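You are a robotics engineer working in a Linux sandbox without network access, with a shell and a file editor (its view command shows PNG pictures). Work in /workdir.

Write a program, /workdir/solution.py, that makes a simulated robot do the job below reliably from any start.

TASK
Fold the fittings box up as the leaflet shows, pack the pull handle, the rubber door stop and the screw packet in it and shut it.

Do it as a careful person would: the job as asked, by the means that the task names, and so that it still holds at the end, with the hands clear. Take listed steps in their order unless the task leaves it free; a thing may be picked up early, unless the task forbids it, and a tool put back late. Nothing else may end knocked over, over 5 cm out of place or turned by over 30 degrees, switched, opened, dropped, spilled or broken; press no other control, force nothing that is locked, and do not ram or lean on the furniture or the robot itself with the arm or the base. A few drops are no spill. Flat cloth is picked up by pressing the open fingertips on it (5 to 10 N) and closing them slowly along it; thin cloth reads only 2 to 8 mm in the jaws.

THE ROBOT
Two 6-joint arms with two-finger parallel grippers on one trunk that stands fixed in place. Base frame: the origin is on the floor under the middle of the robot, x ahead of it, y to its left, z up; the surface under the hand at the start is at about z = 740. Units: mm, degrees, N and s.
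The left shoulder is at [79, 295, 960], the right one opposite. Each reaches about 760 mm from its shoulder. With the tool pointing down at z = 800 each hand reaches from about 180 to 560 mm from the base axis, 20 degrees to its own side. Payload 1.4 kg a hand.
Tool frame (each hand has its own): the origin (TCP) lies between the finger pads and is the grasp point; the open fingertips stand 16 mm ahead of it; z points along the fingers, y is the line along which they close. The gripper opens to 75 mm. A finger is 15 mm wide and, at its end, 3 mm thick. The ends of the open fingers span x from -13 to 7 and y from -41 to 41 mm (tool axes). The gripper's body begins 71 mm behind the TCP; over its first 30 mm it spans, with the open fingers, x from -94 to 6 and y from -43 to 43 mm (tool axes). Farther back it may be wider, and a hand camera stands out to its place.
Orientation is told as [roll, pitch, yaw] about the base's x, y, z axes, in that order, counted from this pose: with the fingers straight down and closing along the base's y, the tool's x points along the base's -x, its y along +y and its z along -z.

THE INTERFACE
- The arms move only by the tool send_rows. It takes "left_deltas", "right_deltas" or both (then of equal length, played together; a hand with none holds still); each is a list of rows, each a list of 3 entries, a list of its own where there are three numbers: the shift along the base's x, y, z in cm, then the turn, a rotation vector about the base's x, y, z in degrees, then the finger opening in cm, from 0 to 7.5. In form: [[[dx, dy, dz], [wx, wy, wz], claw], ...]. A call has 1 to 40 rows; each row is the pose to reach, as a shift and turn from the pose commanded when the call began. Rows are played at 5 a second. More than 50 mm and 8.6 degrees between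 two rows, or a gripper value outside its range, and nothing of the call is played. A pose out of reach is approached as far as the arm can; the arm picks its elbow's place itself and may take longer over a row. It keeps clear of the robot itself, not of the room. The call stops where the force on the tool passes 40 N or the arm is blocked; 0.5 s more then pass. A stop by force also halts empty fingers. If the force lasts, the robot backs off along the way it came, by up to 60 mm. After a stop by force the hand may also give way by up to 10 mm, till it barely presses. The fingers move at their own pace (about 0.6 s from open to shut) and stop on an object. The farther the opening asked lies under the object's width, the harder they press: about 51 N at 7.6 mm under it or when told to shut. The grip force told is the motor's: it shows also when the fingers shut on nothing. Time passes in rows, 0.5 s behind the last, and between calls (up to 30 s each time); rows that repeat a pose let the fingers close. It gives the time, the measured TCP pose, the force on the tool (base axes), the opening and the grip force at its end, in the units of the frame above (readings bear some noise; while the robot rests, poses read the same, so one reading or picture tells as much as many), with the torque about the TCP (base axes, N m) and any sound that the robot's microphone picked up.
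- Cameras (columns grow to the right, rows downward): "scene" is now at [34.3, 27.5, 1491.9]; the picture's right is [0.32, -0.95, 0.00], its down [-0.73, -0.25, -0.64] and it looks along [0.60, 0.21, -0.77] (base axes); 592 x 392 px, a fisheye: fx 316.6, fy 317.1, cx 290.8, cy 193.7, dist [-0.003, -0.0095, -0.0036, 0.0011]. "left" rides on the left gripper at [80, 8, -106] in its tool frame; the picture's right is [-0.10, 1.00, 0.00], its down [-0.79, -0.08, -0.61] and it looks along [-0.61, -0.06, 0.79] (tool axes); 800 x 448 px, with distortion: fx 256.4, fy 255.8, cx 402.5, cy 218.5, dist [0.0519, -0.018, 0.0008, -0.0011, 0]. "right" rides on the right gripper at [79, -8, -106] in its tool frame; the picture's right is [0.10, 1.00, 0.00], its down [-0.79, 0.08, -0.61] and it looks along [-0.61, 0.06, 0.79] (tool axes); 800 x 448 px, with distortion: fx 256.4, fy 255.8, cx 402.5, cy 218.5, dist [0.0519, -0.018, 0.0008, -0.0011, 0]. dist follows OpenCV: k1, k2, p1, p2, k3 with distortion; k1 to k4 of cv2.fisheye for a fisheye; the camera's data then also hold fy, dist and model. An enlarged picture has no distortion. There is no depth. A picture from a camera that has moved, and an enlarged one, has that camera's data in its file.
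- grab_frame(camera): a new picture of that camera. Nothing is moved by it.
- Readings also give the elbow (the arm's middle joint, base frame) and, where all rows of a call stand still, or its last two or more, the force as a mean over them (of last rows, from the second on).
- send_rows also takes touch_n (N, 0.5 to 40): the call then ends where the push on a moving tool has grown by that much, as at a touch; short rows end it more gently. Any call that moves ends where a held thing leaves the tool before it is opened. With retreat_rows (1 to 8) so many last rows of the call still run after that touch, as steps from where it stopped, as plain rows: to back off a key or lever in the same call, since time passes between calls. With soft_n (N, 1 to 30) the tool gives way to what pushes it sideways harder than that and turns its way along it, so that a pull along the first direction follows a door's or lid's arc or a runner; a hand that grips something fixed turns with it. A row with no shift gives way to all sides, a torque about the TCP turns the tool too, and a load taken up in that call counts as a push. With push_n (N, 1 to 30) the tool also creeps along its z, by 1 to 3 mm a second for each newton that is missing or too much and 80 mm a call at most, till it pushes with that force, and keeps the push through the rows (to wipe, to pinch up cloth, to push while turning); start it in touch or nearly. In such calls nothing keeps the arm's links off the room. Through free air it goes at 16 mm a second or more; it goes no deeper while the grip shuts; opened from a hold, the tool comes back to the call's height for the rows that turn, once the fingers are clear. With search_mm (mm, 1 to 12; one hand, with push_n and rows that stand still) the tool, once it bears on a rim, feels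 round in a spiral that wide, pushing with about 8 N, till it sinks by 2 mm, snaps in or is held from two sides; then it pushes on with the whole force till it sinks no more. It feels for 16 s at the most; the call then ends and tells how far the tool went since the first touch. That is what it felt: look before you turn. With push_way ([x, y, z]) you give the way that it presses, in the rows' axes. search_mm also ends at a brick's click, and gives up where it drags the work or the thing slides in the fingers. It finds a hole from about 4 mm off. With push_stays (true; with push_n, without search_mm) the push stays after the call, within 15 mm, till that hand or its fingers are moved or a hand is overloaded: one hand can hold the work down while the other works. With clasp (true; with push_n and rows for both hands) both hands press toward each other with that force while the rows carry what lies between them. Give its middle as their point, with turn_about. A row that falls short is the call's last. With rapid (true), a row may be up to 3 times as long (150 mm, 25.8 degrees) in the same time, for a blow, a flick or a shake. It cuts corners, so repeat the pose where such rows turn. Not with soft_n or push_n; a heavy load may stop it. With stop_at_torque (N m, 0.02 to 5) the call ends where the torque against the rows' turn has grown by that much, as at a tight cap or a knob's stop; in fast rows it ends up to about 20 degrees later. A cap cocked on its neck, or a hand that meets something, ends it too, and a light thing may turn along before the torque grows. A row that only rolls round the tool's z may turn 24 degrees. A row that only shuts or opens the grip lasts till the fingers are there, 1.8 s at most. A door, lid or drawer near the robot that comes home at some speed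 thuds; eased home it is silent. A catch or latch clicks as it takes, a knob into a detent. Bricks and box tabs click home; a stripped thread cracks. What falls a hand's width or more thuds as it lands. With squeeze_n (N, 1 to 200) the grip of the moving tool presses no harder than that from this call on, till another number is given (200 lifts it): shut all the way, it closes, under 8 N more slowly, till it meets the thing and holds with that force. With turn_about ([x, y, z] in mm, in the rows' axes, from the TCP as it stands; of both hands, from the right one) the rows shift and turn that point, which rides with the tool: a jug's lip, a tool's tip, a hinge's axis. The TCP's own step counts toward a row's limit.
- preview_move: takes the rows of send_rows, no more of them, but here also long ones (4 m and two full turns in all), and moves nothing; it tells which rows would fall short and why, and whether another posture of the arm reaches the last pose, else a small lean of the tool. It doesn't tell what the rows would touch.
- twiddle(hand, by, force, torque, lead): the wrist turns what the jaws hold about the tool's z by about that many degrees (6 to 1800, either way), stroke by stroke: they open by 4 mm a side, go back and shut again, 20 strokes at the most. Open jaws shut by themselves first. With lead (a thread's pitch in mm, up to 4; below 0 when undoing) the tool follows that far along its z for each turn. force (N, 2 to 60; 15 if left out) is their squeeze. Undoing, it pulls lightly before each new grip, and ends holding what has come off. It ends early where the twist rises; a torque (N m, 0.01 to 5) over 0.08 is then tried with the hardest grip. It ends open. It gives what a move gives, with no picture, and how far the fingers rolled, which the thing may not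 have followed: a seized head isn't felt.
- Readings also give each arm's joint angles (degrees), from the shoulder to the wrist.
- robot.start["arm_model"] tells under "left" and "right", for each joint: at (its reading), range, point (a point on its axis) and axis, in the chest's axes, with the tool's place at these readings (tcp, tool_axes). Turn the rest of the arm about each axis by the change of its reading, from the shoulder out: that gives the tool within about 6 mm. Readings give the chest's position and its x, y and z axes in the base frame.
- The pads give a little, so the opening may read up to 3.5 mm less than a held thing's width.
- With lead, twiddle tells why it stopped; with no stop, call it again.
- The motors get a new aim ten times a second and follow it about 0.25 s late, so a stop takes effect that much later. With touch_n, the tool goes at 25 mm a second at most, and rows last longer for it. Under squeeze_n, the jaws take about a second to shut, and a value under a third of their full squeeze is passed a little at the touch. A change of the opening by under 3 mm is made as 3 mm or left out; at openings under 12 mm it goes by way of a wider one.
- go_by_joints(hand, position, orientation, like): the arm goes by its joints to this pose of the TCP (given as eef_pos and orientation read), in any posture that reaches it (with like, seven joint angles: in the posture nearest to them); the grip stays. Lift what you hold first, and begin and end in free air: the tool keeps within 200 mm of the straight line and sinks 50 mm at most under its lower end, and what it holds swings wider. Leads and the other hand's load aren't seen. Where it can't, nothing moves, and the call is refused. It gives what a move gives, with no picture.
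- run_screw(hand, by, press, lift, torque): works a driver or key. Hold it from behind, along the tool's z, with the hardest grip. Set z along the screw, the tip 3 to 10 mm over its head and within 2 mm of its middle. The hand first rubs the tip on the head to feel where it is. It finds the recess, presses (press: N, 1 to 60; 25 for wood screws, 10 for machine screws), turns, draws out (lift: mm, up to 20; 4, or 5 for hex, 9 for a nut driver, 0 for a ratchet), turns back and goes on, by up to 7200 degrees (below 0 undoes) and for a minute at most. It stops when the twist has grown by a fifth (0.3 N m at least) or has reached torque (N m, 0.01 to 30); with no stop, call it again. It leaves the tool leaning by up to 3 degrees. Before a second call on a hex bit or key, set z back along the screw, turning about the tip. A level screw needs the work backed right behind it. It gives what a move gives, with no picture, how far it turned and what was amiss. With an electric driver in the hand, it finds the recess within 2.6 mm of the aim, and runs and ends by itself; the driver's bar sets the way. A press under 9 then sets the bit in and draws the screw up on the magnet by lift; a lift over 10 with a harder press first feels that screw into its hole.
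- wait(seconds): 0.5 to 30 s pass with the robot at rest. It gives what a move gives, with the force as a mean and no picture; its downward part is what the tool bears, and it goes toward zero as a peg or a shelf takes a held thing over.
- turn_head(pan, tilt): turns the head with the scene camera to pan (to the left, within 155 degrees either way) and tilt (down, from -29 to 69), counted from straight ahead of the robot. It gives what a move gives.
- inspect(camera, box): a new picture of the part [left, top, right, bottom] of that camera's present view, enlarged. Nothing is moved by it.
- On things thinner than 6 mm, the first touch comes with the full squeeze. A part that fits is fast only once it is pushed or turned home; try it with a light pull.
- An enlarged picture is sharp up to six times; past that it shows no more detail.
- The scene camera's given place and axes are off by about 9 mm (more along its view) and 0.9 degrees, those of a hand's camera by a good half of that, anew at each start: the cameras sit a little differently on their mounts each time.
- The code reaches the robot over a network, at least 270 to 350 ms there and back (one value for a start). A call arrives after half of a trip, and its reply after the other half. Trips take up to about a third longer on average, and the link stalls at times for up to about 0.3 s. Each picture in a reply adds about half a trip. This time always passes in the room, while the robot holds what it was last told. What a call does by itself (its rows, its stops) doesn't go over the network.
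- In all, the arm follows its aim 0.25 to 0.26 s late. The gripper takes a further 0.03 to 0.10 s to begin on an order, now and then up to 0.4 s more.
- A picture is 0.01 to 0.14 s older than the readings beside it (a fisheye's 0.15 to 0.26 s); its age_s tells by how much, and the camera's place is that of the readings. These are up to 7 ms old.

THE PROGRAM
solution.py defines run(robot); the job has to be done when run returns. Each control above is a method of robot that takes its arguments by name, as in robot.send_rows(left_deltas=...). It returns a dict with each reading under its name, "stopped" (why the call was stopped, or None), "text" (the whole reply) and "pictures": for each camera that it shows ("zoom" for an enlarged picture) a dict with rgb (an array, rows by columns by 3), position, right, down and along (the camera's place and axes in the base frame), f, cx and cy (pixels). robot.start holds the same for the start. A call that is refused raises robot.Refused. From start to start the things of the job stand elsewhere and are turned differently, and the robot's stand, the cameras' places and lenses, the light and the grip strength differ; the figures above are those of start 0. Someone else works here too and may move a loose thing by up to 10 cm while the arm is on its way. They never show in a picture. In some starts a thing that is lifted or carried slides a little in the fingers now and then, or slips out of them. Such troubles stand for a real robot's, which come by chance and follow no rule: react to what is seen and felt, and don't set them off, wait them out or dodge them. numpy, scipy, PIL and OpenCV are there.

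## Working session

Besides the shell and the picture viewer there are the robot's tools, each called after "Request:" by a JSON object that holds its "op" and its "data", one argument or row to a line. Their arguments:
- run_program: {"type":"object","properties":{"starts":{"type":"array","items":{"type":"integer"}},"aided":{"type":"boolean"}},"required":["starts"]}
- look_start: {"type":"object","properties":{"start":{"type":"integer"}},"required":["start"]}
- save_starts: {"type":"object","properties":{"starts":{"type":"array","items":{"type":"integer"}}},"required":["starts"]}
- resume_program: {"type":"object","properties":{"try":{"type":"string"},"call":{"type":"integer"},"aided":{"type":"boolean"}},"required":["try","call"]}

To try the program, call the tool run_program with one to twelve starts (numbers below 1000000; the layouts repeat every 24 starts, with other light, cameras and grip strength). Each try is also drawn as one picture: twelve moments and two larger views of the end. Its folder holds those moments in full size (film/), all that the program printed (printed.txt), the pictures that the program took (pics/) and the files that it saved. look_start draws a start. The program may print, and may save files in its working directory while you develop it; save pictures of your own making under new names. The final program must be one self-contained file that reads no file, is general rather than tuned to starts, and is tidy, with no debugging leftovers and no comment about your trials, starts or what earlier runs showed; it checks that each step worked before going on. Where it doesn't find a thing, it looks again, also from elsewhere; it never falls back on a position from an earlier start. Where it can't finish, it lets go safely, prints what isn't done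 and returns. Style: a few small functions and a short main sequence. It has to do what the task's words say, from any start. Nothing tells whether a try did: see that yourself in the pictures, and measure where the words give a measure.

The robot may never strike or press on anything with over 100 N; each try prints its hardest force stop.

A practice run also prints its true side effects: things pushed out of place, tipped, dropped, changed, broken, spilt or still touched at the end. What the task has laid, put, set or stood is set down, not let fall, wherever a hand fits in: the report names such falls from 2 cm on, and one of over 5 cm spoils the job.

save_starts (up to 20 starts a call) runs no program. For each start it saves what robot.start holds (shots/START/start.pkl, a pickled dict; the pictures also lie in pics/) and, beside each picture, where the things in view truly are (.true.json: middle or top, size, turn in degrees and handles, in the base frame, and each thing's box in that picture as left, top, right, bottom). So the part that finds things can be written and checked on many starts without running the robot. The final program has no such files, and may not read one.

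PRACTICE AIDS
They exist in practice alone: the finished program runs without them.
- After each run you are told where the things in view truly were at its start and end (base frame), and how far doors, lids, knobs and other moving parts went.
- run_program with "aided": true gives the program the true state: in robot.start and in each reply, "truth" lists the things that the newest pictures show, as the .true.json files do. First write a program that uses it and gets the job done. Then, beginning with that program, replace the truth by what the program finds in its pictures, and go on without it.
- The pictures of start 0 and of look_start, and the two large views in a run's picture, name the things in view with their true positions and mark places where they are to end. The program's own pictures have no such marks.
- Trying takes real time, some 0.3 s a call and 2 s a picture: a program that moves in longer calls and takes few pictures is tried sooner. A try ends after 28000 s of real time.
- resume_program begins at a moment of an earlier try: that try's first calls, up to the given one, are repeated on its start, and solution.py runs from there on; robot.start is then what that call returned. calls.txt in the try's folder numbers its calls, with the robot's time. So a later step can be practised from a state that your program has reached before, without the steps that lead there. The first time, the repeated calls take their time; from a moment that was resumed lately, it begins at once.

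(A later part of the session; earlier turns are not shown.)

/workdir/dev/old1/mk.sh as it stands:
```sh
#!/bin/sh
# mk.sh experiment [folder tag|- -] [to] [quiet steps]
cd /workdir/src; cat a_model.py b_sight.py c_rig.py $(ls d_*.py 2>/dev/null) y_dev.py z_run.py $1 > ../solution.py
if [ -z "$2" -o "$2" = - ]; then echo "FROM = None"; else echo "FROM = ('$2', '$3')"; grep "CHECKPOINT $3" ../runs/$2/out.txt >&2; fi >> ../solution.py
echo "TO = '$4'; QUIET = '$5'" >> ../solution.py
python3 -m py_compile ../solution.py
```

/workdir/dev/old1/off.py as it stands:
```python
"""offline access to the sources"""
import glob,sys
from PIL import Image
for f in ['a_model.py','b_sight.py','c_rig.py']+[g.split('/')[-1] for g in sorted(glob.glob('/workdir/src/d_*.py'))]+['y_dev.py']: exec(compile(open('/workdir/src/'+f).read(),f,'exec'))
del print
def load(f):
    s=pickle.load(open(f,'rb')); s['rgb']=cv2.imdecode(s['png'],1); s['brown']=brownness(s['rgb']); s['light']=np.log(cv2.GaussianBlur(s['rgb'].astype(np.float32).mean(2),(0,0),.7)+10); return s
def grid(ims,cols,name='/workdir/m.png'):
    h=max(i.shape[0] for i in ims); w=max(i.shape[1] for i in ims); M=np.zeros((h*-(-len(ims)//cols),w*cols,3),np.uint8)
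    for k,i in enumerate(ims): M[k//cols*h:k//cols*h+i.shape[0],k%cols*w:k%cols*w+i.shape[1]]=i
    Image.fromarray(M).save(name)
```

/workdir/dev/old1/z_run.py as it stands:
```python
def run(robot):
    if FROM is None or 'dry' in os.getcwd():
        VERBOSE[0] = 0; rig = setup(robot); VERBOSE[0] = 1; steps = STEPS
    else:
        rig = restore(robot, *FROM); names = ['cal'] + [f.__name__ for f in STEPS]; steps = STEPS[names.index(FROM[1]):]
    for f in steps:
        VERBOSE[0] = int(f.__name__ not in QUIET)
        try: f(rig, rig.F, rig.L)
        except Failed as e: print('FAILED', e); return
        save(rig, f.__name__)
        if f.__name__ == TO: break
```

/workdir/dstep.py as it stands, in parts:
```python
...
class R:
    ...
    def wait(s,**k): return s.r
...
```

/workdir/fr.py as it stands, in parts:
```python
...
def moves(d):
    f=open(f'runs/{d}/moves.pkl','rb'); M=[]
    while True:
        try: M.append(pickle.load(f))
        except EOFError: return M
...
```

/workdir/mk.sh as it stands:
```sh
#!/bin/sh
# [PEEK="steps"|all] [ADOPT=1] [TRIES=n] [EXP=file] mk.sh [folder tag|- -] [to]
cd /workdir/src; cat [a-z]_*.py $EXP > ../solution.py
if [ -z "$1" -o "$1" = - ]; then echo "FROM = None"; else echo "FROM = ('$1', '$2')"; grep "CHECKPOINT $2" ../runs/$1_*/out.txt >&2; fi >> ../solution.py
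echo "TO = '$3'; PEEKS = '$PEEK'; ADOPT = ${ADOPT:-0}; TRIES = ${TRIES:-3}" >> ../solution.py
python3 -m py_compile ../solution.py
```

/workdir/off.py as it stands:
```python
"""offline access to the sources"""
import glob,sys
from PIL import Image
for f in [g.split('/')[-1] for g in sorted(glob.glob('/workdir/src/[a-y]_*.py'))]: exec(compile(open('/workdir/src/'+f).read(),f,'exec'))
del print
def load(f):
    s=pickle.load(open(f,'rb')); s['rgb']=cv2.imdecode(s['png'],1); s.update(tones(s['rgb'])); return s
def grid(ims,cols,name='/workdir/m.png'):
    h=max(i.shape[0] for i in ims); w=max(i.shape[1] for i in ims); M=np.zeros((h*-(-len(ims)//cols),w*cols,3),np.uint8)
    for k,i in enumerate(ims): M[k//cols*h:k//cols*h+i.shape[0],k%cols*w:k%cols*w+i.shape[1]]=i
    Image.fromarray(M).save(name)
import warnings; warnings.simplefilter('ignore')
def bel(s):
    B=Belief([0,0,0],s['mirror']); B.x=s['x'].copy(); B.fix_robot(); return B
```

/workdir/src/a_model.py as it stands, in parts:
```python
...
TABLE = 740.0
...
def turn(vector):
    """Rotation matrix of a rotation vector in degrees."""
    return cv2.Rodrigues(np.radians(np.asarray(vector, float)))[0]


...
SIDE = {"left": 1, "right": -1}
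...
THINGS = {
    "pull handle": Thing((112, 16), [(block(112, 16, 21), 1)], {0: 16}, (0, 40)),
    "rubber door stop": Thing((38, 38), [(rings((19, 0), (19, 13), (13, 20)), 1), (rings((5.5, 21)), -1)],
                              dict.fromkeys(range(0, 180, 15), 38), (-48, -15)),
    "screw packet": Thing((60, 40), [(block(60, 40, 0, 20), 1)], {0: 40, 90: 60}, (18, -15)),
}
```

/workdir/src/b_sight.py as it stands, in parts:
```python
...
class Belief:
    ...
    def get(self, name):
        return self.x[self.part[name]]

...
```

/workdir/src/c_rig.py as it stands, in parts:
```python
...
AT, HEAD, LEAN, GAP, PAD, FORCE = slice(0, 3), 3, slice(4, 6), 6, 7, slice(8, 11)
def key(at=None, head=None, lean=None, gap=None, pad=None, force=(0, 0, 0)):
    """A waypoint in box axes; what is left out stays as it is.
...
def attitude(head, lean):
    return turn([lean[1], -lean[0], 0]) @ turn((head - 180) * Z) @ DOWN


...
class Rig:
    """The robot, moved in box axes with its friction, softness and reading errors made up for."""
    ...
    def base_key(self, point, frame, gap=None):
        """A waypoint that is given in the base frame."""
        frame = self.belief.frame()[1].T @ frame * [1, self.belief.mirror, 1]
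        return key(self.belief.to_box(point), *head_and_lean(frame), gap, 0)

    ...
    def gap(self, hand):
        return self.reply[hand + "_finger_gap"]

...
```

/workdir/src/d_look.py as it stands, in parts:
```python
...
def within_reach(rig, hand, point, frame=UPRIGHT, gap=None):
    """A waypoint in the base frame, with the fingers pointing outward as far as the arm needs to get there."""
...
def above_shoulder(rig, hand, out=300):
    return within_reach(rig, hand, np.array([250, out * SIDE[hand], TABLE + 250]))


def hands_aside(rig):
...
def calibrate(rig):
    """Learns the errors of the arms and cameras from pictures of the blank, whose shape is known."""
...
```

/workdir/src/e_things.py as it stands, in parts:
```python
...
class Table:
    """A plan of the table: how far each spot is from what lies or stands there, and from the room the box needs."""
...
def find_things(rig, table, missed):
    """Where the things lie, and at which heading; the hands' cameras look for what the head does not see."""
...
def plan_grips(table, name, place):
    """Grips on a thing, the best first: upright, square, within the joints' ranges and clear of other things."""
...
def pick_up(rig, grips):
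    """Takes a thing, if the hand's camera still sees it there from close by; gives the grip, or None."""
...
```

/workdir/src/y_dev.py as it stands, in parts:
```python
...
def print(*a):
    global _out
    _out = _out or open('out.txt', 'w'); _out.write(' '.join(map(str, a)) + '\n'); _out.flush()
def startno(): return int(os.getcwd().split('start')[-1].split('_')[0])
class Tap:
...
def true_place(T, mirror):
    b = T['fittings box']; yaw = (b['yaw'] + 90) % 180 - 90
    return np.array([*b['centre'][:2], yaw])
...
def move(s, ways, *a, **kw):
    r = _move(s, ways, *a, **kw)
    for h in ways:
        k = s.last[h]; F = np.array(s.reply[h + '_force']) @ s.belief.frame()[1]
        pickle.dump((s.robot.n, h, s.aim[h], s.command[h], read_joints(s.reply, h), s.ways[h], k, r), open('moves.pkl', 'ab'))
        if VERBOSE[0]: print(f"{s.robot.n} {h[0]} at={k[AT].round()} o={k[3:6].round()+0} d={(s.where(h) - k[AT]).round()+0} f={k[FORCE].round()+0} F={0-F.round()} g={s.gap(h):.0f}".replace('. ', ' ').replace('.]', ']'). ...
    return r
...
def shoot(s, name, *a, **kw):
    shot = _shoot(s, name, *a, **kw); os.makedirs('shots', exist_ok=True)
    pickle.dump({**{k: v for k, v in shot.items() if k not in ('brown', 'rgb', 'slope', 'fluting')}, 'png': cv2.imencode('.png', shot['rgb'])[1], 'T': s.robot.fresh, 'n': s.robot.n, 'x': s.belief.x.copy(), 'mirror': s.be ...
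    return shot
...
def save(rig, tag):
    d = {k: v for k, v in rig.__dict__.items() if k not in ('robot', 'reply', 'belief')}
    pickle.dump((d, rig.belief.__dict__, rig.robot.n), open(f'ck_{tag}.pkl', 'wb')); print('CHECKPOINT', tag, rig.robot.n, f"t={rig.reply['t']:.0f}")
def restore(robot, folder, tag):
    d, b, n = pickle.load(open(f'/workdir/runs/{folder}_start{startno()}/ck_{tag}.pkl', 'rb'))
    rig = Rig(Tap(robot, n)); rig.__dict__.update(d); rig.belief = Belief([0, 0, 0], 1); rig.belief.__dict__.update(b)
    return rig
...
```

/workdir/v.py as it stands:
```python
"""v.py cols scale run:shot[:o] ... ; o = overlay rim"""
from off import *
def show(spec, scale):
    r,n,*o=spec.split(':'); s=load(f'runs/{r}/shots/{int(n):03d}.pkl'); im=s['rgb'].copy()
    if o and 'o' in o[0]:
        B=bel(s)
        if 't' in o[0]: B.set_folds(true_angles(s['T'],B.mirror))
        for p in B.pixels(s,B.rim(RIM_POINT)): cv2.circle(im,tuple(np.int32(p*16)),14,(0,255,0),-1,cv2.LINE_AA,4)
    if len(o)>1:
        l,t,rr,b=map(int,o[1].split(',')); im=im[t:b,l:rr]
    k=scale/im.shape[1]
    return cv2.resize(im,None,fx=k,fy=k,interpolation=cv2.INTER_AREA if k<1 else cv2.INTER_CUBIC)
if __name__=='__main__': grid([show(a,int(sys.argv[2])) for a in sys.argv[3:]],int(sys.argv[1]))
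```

View /workdir/m.png

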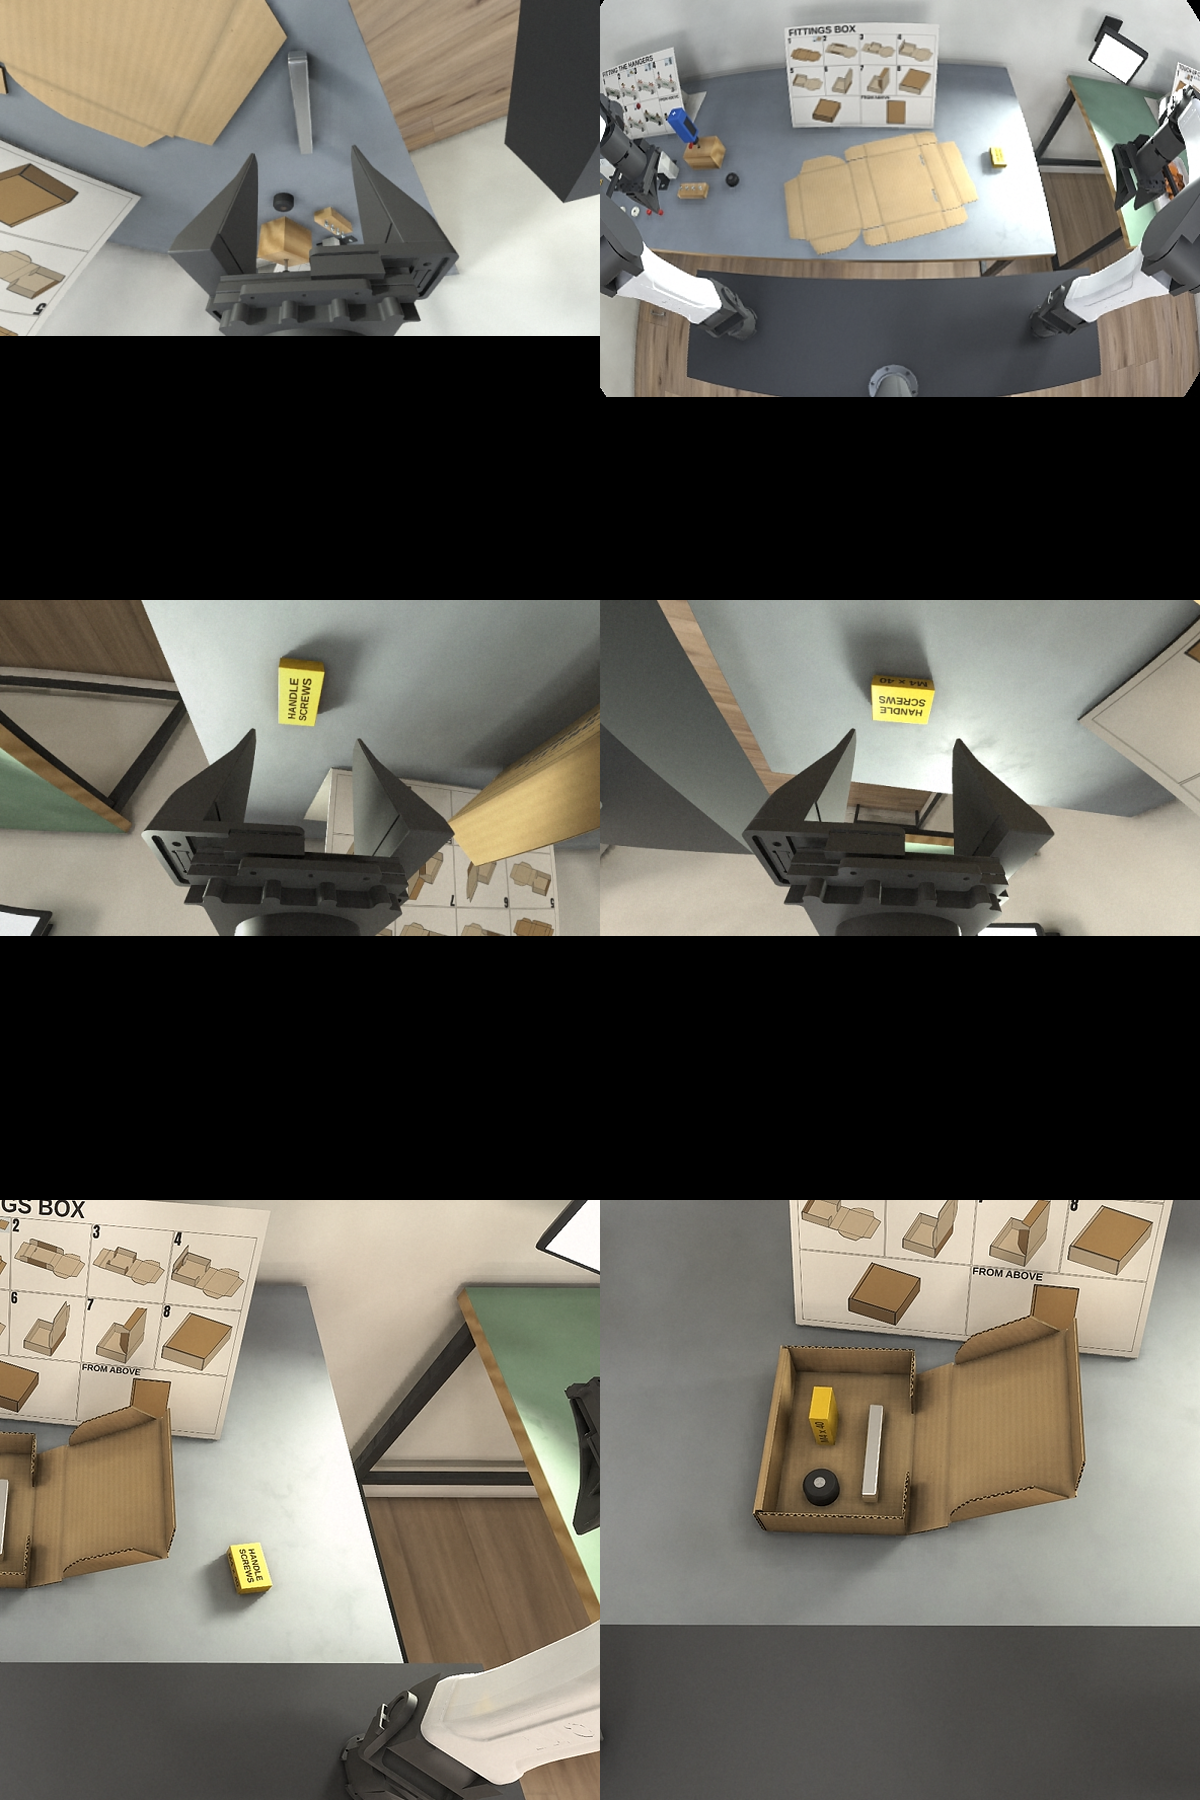

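```bash
cd /workdir && sed -n '279,283p;291,295p' runs/071_start2/calls.txt | tr '\n' ';'; sed -n '33,36p' runs/071_start2/calls.txt | tr '\n' ';'; cat src/z_run.py | head -3; cat >> src/y_dev.py <<'E'
def restore_at(robot, folder, n):
    import glob
    d = f'/workdir/runs/{folder}_start{startno()}'
    tag = max((pickle.load(open(f, 'rb'))[2], f.split('ck_')[1][:-4]) for f in glob.glob(d + '/ck_*.pkl') if pickle.load(open(f, 'rb'))[2] <= n)[1]
    rig = restore(robot, folder, tag); rig.robot.n = n; f = open(d + '/moves.pkl', 'rb'); rig.later = []
    try:
        while 1:
            k, h, aim, cmd, _, ways, last, _ = pickle.load(f)
            if k <= n: rig.aim[h], rig.command[h], rig.ways[h], rig.last[h] = aim, cmd, ways, last
            else: rig.later.append((k, h, last))
    except EOFError: pass
    s = max(f for f in glob.glob(d + '/shots/*.pkl') if int(f[-7:-4]) <= n); rig.belief.x = pickle.load(open(s, 'rb'))['x']
    RIG[:] = [rig]; return rig
def thing(rig, cam, name):
    rig.shoot(cam); t = rig.robot.fresh.get(name)
    print('  THING', rig.robot.n, t and (np.round(t['centre']).tolist(), t['yaw'], t['tilt']), [(rig.gap(h), rig.reply[h + '_gripper_force']) for h in SIDE])
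E
cat > /tmp/e9.py <<'E'
def run(robot):
    rig = restore_at(robot, '071', 49); h='left'; N='pull handle'
    thing(rig, h, N); goal = rig.later[0][2]; at = rig.last[h][AT].copy()
    for s in (0.05, 0.1, 0.2, 0.35, 0.5, 0.7, 1):
        rig.move({h: [key(at + (goal[AT] - at) * s)]}, 20); thing(rig, h, N)
    thing(rig, 'scene', N)
E
EXP=/tmp/e9.py ./mk.sh - -
```

```text
279 738.3 s grab_frame;280 740.9 s send_rows;281 743.8 s send_rows;282 745.9 s send_rows;283 747.5 s send_rows;291 766.4 s grab_frame;292 769.0 s send_rows;293 771.9 s send_rows;294 774.0 s send_rows;295 782.1 s send_rows;33 73.1 s send_rows;34 76.0 s send_rows;35 78.1 s send_rows;36 81.4 s send_rows;def run(robot):
    steps = [calibrate] + STEPS; names = [f.__name__ for f in steps]
    if FROM is None: rig = Rig(Tap(robot))
```

Request:
{"op": "resume_program", "data": {
  "try": "071_start9",
  "call": 49,
  "aided": true
}}

```text
start 9: the program ran to its end; ended at 126 s after 17 calls; force stops 0; side effects: fb handle was dropped, not set down; pull handle was let fall 5 cm into its place; picture: runs/072_start9/film.png
truly, at the start (base frame, mm): fittings box middle [441.0, -26.0, 741.0], turned 14.0 degrees; pull handle middle [314.0, 316.0, 750.0], turned 60.0 degrees; fittings box inside top [440.0, -24.0, 743.0], turned 14.0 degrees; rubber door stop middle [454.0, 457.0, 750.0], turned -16.0 degrees; screw packet middle [500.0, -251.0, 750.0], turned 124.0 degrees; fittings box lid flap middle [370.0, 254.0, 741.0], turned to 0.0 degrees (shut 90.0, open 0.0); fittings box lid middle [392.0, 165.0, 741.0], turned to 0.0 degrees (shut 90.0, open 0.0); fittings box left lid wing middle [279.0, 140.0, 741.0], turned to 0.0 degrees (shut 90.0, open 0.0); fittings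 box back wall middle [416.0, 72.0, 741.0], turned to -0.0 degrees (shut 90.0, open 0.0); fittings box right lid wing middle [503.0, 197.0, 741.0], turned to 0.0 degrees (shut 90.0, open 0.0); fittings box left back ear middle [294.0, 41.0, 741.0], turned to 0.0 degrees (shut 90.0, open 0.0); fittings box left side middle [318.0, -57.0, 741.0], turned to 0.0 degrees (shut 90.0, open 0.0); fittings box left front ear middle [344.0, -156.0, 741.0], turned to -0.0 degrees (shut 90.0, open 0.0); fittings box right back ear middle [538.0, 103.0, 741.0], turned to 0.0 degrees (shut 90.0, open 0.0); fittings box front wall middle [466.0, -124.0, 741.0], turned to -0.0 degrees (shut 90.0, open 0.0); fittings box wall top middle [472.0, -151.0, 741.0], turned to -0.0 degrees (shut 90.0, open 0.0)
truly, at the end (base frame, mm): fittings box middle [441.0, -26.0, 742.0], turned 14.0 degrees; pull handle middle [310.0, 303.0, 748.0], turned 37.0 degrees; fittings box inside top [440.0, -24.0, 743.0], turned 14.0 degrees; rubber door stop middle [454.0, 457.0, 750.0], turned -16.0 degrees; screw packet middle [520.0, -297.0, 750.0], turned -179.0 degrees; fittings box lid flap middle [370.0, 254.0, 742.0], turned to -0.1 degrees (shut 90.0, open 0.0); fittings box lid middle [392.0, 165.0, 742.0], turned to 0.0 degrees (shut 90.0, open 0.0); fittings box left lid wing middle [279.0, 140.0, 742.0], turned to 0.0 degrees (shut 90.0, open 0.0); fittings box right lid wing middle [503.0, 197.0, 742.0], turned to 0.0 degrees (shut 90.0, open 0.0); fittings box back wall middle [416.0, 72.0, 742.0], turned to -0.0 degrees (shut 90.0, open 0.0); fittings box left back ear middle [294.0, 41.0, 742.0], turned to 0.0 degrees (shut 90.0, open 0.0); fittings box right back ear middle [538.0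, 103.0, 742.0], turned to 0.0 degrees (shut 90.0, open 0.0); screw block middle [420.0, 590.0, 750.0], turned -90.0 degrees; tool block middle [535.0, 570.0, 775.0], turned -90.0 degrees; electric cross screwdriver middle [534.0, 570.0, 899.0], turned -90.0 degrees; fittings box left side middle [318.0, -57.0, 742.0], turned to 0.0 degrees (shut 90.0, open 0.0)
truly, parts that move: fittings box lid flap turns from 90 (shut) to 0 (open) degrees: 0 at the start, -0.1 to 0 on the way, -0.1 at the end; fittings box lid turns from 90 (shut) to 0 (open) degrees: 0 at the start, 0 to 0 on the way, 0 at the end; fittings box left lid wing turns from 90 (shut) to 0 (open) degrees: 0 at the start, 0 to 0 on the way, 0 at the end; fittings box back wall turns from 90 (shut) to 0 (open) degrees: -0 at the start, -0 to -0 on the way, -0 at the end; fittings box right lid wing turns from 90 (shut) to 0 (open) degrees: 0 at the start, 0 to 0 on the way, 0 at the end; fittings box left back ear turns from 90 (shut) to 0 (open) degrees: 0 at the start, 0 to 0 on the way, 0 at the end; fittings box left side turns from 90 (shut) to 0 (open) degrees: 0 at the start, 0 to 0 on the way, 0 at the end; fittings box left front ear turns from 90 (shut) to 0 (open) degrees: -0 at the start, -0 to -0 on the way, -0 at the end
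```

```bash
cd /workdir && cat runs/$(ls runs | tail -1)/out.txt | cut -c1-200
```

```text
  THING 50 ([312.0, 317.0, 751.0], 60.0, 0) [(15.9, 15.6), (55.1, 0.0)]
51 l at=-42 363 6 o=226 8 9 d=-1 1 -1 f=0 0 0 F=0 0 4 g=16
  THING 52 ([310.0, 317.0, 755.0], 60.0, 1) [(15.9, 15.6), (55.1, 0.0)]
53 l at=-42 362 10 o=226 8 9 d=1 0 -1 f=0 0 0 F=-1 -1 3 g=16
  THING 54 ([312.0, 315.0, 758.0], 60.0, 0) [(15.9, 15.2), (55.1, 0.1)]
55 l at=-43 361 18 o=226 8 9 d=-3 0 -2 f=0 0 0 F=0 -1 4 g=16
  THING 56 ([308.0, 313.0, 765.0], 60.0, 1) [(15.9, 14.8), (55.1, 0.1)]
57 l at=-43 360 30 o=226 8 9 d=-1 1 -1 f=0 0 0 F=0 -1 4 g=16
  THING 58 ([309.0, 313.0, 778.0], 60.0, 1) [(15.9, 15.3), (55.1, 0.2)]
59 l at=-44 359 41 o=226 8 9 d=-1 1 0 f=0 0 0 F=0 -1 4 g=16
  THING 60 ([308.0, 311.0, 790.0], 60.0, 0) [(15.9, 15.8), (55.1, 0.0)]
61 l at=-45 357 57 o=226 8 9 d=-2 1 -1 f=0 0 0 F=0 -1 3 g=16
  THING 62 ([307.0, 309.0, 806.0], 60.0, 1) [(15.9, 15.4), (55.1, 0.0)]
NOTE 63 ['stopped in row 3 (left hand): the held thing left the tool; the commanded pose is now the measured one']
64 l at=-47 354 81 o=226 8 9 d=-1 0 0 f=0 0 0 F=-1 0 0 g=0
  THING 65 ([310.0, 303.0, 748.0], 37.0, 90) [(0.0, 34.2), (55.1, 0.0)]
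  THING 66 ([310.0, 303.0, 748.0], 37.0, 90) [(0.0, 34.2), (55.1, 0.0)]
```

```bash
cd /workdir && cat > /tmp/e2.py <<'E'
def run(robot):
    rig = restore_at(robot, '071', 292); h='right'; N='screw packet'
    thing(rig, h, N)
    rig.move({h: [key(gap=0)]}, hold=7, squeeze_n=15); print(rig.reply['text'][-700:]); thing(rig, h, N)
    for k in range(2):
        rig.reply = rig.robot.wait(seconds=0.5); thing(rig, h, N)
E
EXP=/tmp/e2.py ./mk.sh - -
```

```text
(no output)
```

Request:
{"op": "resume_program", "data": {
  "try": "071_start2",
  "call": 292,
  "aided": true
}}

```text
start 2: the program ran to its end; ended at 778 s after 7 calls; force stops 1, the hardest at 40 N; side effects: fit box flap is still touched; fb screws is still touched; picture: runs/073_start2/film.png
truly, at the start (base frame, mm): fittings box middle [345.0, 123.0, 741.0], turned 153.0 degrees; pull handle middle [246.0, 372.0, 750.0], turned 102.0 degrees; fittings box inside top [344.0, 121.0, 743.0], turned 153.0 degrees; rubber door stop middle [517.0, 322.0, 750.0], turned 25.0 degrees; screw packet middle [452.0, -214.0, 750.0], turned -142.0 degrees; fittings box right front ear middle [279.0, 272.0, 741.0], turned to -0.0 degrees (shut 90.0, open 0.0); fittings box lid middle [254.0, -52.0, 741.0], turned to 0.0 degrees (shut 90.0, open 0.0); fittings box inner wall middle [416.0, 262.0, 741.0], turned to -0.0 degrees (shut 90.0, open 0.0); fittings box wall top middle [404.0, 238.0, 741.0], turned to -0.0 degrees (shut 90.0, open 0.0); fittings box back wall middle [298.0, 33.0, 741.0], turned to -0.0 degrees (shut 90.0, open 0.0); fittings box front wall middle [391.0, 213.0, 741.0], turned to -0.0 degrees (shut 90.0, open 0.0); fittings box right side middle [232.0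, 181.0, 741.0], turned to 0.0 degrees (shut 90.0, open 0.0); electric cross screwdriver middle [434.0, 570.0, 899.0], turned -90.0 degrees; fittings box right lid wing middle [150.0, -2.0, 741.0], turned to 0.0 degrees (shut 90.0, open 0.0); fittings box left lid wing middle [356.0, -108.0, 741.0], turned to 0.0 degrees (shut 90.0, open 0.0); fittings box lid flap middle [212.0, -134.0, 741.0], turned to 0.0 degrees (shut 90.0, open 0.0)
truly, at the end (base frame, mm): fittings box middle [392.0, 112.0, 741.0], turned 178.0 degrees; pull handle middle [381.0, 79.0, 753.0], turned -2.0 degrees; fittings box inside top [392.0, 110.0, 743.0], turned 178.0 degrees; rubber door stop middle [339.0, 133.0, 753.0], turned 22.0 degrees; screw packet middle [311.0, -245.0, 770.0], turned 179.0 degrees; fittings box lid flap middle [385.0, -128.0, 865.0], turned to 54.7 degrees (shut 90.0, open 0.0); fittings box lid middle [387.0, -67.0, 807.0], turned to -0.6 degrees (shut 90.0, open 0.0); fittings box right lid wing middle [290.0, -56.0, 824.0], turned to 87.6 degrees (shut 90.0, open 0.0); electric cross screwdriver middle [434.0, 570.0, 899.0], turned -90.0 degrees; way bar (green end pushed in: it drives in; red: o middle [429.0, 570.0, 848.0], slid to 5.0 (shut -5.0, open 5.0); fittings box left lid wing middle [484.0, -62.0, 824.0], turned to 91.7 degrees (shut 90.0, open 0.0); hanger screw middle [320.0, 553.0, 762.0], turned 0.0 degrees; hanger screw middle [320.0, 578.0, 762.0], turned 0.0 degrees; fittings box back wall middle [390.0, 14.0, 755.0], turned to 33.0 degrees (shut 90.0, open 0.0); hanger screw middle [320.0, 603.0, 762.0], turned 0.0 degrees; fittings box right back ear middle [316.0, 40.0, 766.0], turned to 88.9 degrees (shut 90.0, open 0.0)
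truly, parts that move: fittings box right front ear turns from 90 (shut) to 0 (open) degrees: -0 at the start, -15.9 to 139.7 on the way, 89.6 at the end; fittings box lid turns from 90 (shut) to 0 (open) degrees: 0 at the start, -0.6 to 13.4 on the way, -0.6 at the end; fittings box inner wall turns from 90 (shut) to 0 (open) degrees: -0 at the start, -0 to 110.6 on the way, 94 at the end; fittings box wall top turns from 90 (shut) to 0 (open) degrees: -0 at the start, -0 to 87.9 on the way, 85.2 at the end; fittings box back wall turns from 90 (shut) to 0 (open) degrees: -0 at the start, -0.7 to 90.5 on the way, 33 at the end; fittings box front wall turns from 90 (shut) to 0 (open) degrees: -0 at the start, -0.1 to 91.1 on the way, 89.4 at the end; fittings box right side turns from 90 (shut) to 0 (open) degrees: 0 at the start, 0 to 142.1 on the way, 88.9 at the end; fittings box right lid wing turns from 90 (shut) to 0 (open) degrees: 0 at the start, 0 to 167.3 on the way, 87.6 at the end
```

```bash
cd /workdir; grep -E "THING|at=" runs/$(ls runs | tail -1)/out.txt | cut -c1-200; python3 v.py 2 600 073_start2:293 073_start2:295
```

```text
  THING 293 ([336.0, -243.0, 770.0], -173.0, 90) [(51.1, 0.1), (74.9, 0.1)]
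294 r at=-69 366 3 o=262 2 12 d=1 0 -1 f=0 0 0 F=-1 -1 -1 g=39
  THING 295 ([317.0, -245.0, 770.0], 5.0, 90) [(51.1, 0.1), (38.6, 0.0)]
  THING 297 ([311.0, -246.0, 770.0], 172.0, 90) [(51.1, 0.1), (19.1, 13.8)]
  THING 299 ([311.0, -245.0, 770.0], 178.0, 90) [(51.1, 0.0), (19.1, 13.6)]
```

View /workdir/m.png

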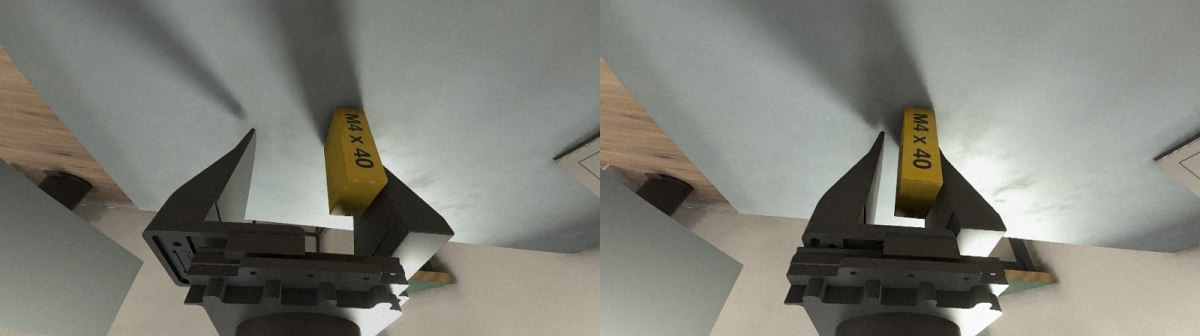

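```bash
cd /workdir && cat off.py; python3 v.py 3 420 072_start9:65:n:280,0,560,220 072_start9:66:n:120,170,220,250 071_start9:65:n:280,130,560,350
```

```text
"""offline access to the sources"""
import glob,sys
from PIL import Image
for f in [g.split('/')[-1] for g in sorted(glob.glob('/workdir/src/[a-y]_*.py'))]: exec(compile(open('/workdir/src/'+f).read(),f,'exec'))
del print
def load(f):
    s=pickle.load(open(f,'rb')); s['rgb']=cv2.imdecode(s['png'],1); s.update(tones(s['rgb'])); return s
def grid(ims,cols,name='/workdir/m.png'):
    h=max(i.shape[0] for i in ims); w=max(i.shape[1] for i in ims); M=np.zeros((h*-(-len(ims)//cols),w*cols,3),np.uint8)
    for k,i in enumerate(ims): M[k//cols*h:k//cols*h+i.shape[0],k%cols*w:k%cols*w+i.shape[1]]=i
    Image.fromarray(M).save(name)
import warnings; warnings.simplefilter('ignore')
def bel(s):
    B=Belief([0,0,0],s['mirror']); B.x=s['x'].copy(); B.fix_robot(); return B
```

View /workdir/m.png

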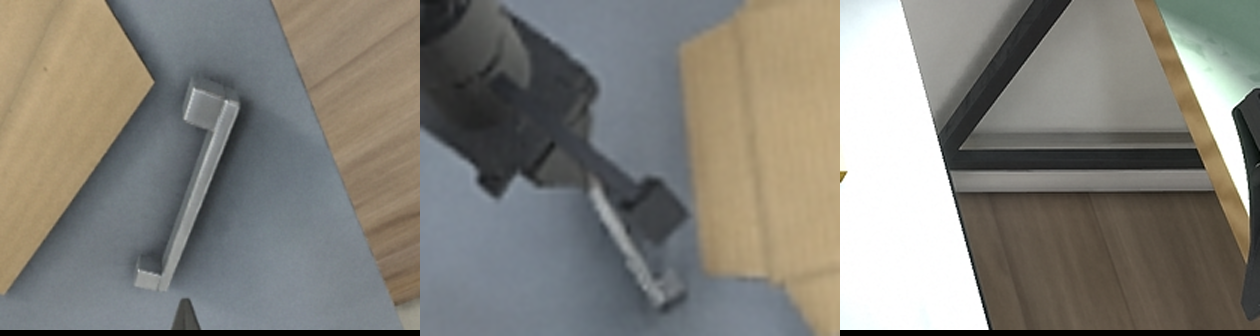

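```bash
cd /workdir && cat > /tmp/es.py <<'E'
def run(robot):
    rig = Rig(Tap(robot)); RIG[:] = [rig]; VERBOSE[0] = 0; calibrate(rig); save(rig, 'calibrate')
    rng = np.random.default_rng(startno()); table = Table(rig); found = find_things(rig, table, []); off = rig.belief.get('place') - true_place(rig.robot.T, 1)
    for name, place in found.items():
        grip = pick_up(rig, plan_grips(table, name, place))
        if not grip: continue
        h = grip.hand; s = SIDE[h]
        spot = np.array({'p': (400, 200), 'r': (420, 330), 's': (400, -280)}[name[0]] + (TABLE + 32,), float)
        if name[0] == 'r': spot[:2] = (440, -60)
        yaw = rng.uniform(-60, 60)
        frame = turn(yaw * Z) @ (attitude(180, (0, rng.choice([-55, 55]))) if name[0] == 'p' else attitude(180, (grip.pitch + 72 if grip.pitch < 15 else 75, 0)))
        if name[0] != 'p': spot[0] = 520; spot[2] = TABLE + 36; frame = turn(np.array([0, -(grip.pitch + 80), 0])) @ attitude(0, (0, 0)); frame = attitude(180, (grip.pitch - 80, 0)); frame = turn(-s * 90 * Z) @ frame; spot[:2] = (420, -130 * s) if name[0] == 'r' else (400, 40); 
        if name[0] != 'p': frame = attitude(180 + s * 90, (0, -s * (80 - grip.pitch)))
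        rig.move({h: [rig.base_key(spot + 90 * Z, grip.frame), rig.base_key(spot + 90 * Z, frame), rig.base_key(spot, frame)]}, 30, hold=1)
        rig.move({h: [key(gap=75)]}, hold=3); rig.move({h: [rig.base_key(spot + 120 * Z, frame), above_shoulder(rig, h)]}); hands_aside(rig)
    rig.shoot('scene'); rig.shoot('scene', (490, 270), 340); rig.shoot('scene', (490, -270), 340)
    for name in THINGS:
        t = rig.robot.T[name]; p = np.array([*(t['centre'][:2] + off[:2]), TABLE + 2]); h = 'left' if p[1] > 0 else 'right'
        print('POSE', name, np.round(t['centre']), t['yaw'], t['tilt'])
        if t['centre'][2] < 700: continue
        for head in (130, 220):
            fr = attitude(head, -12 * turn(head * Z) @ X)
            rig.move({h: [above_shoulder(rig, h), within_reach(rig, h, p - 55 * fr[:, 2] + 25 * Z, fr, 75)][head > 200:]}, hold=1); rig.shoot(h)
            pickle.dump((rig.robot.n, name), open('views.pkl', 'ab'))
        hands_aside(rig)
    save(rig, 'scrambled')
E
EXP=/tmp/es.py ./mk.sh - -
```

```text
(no output)
```

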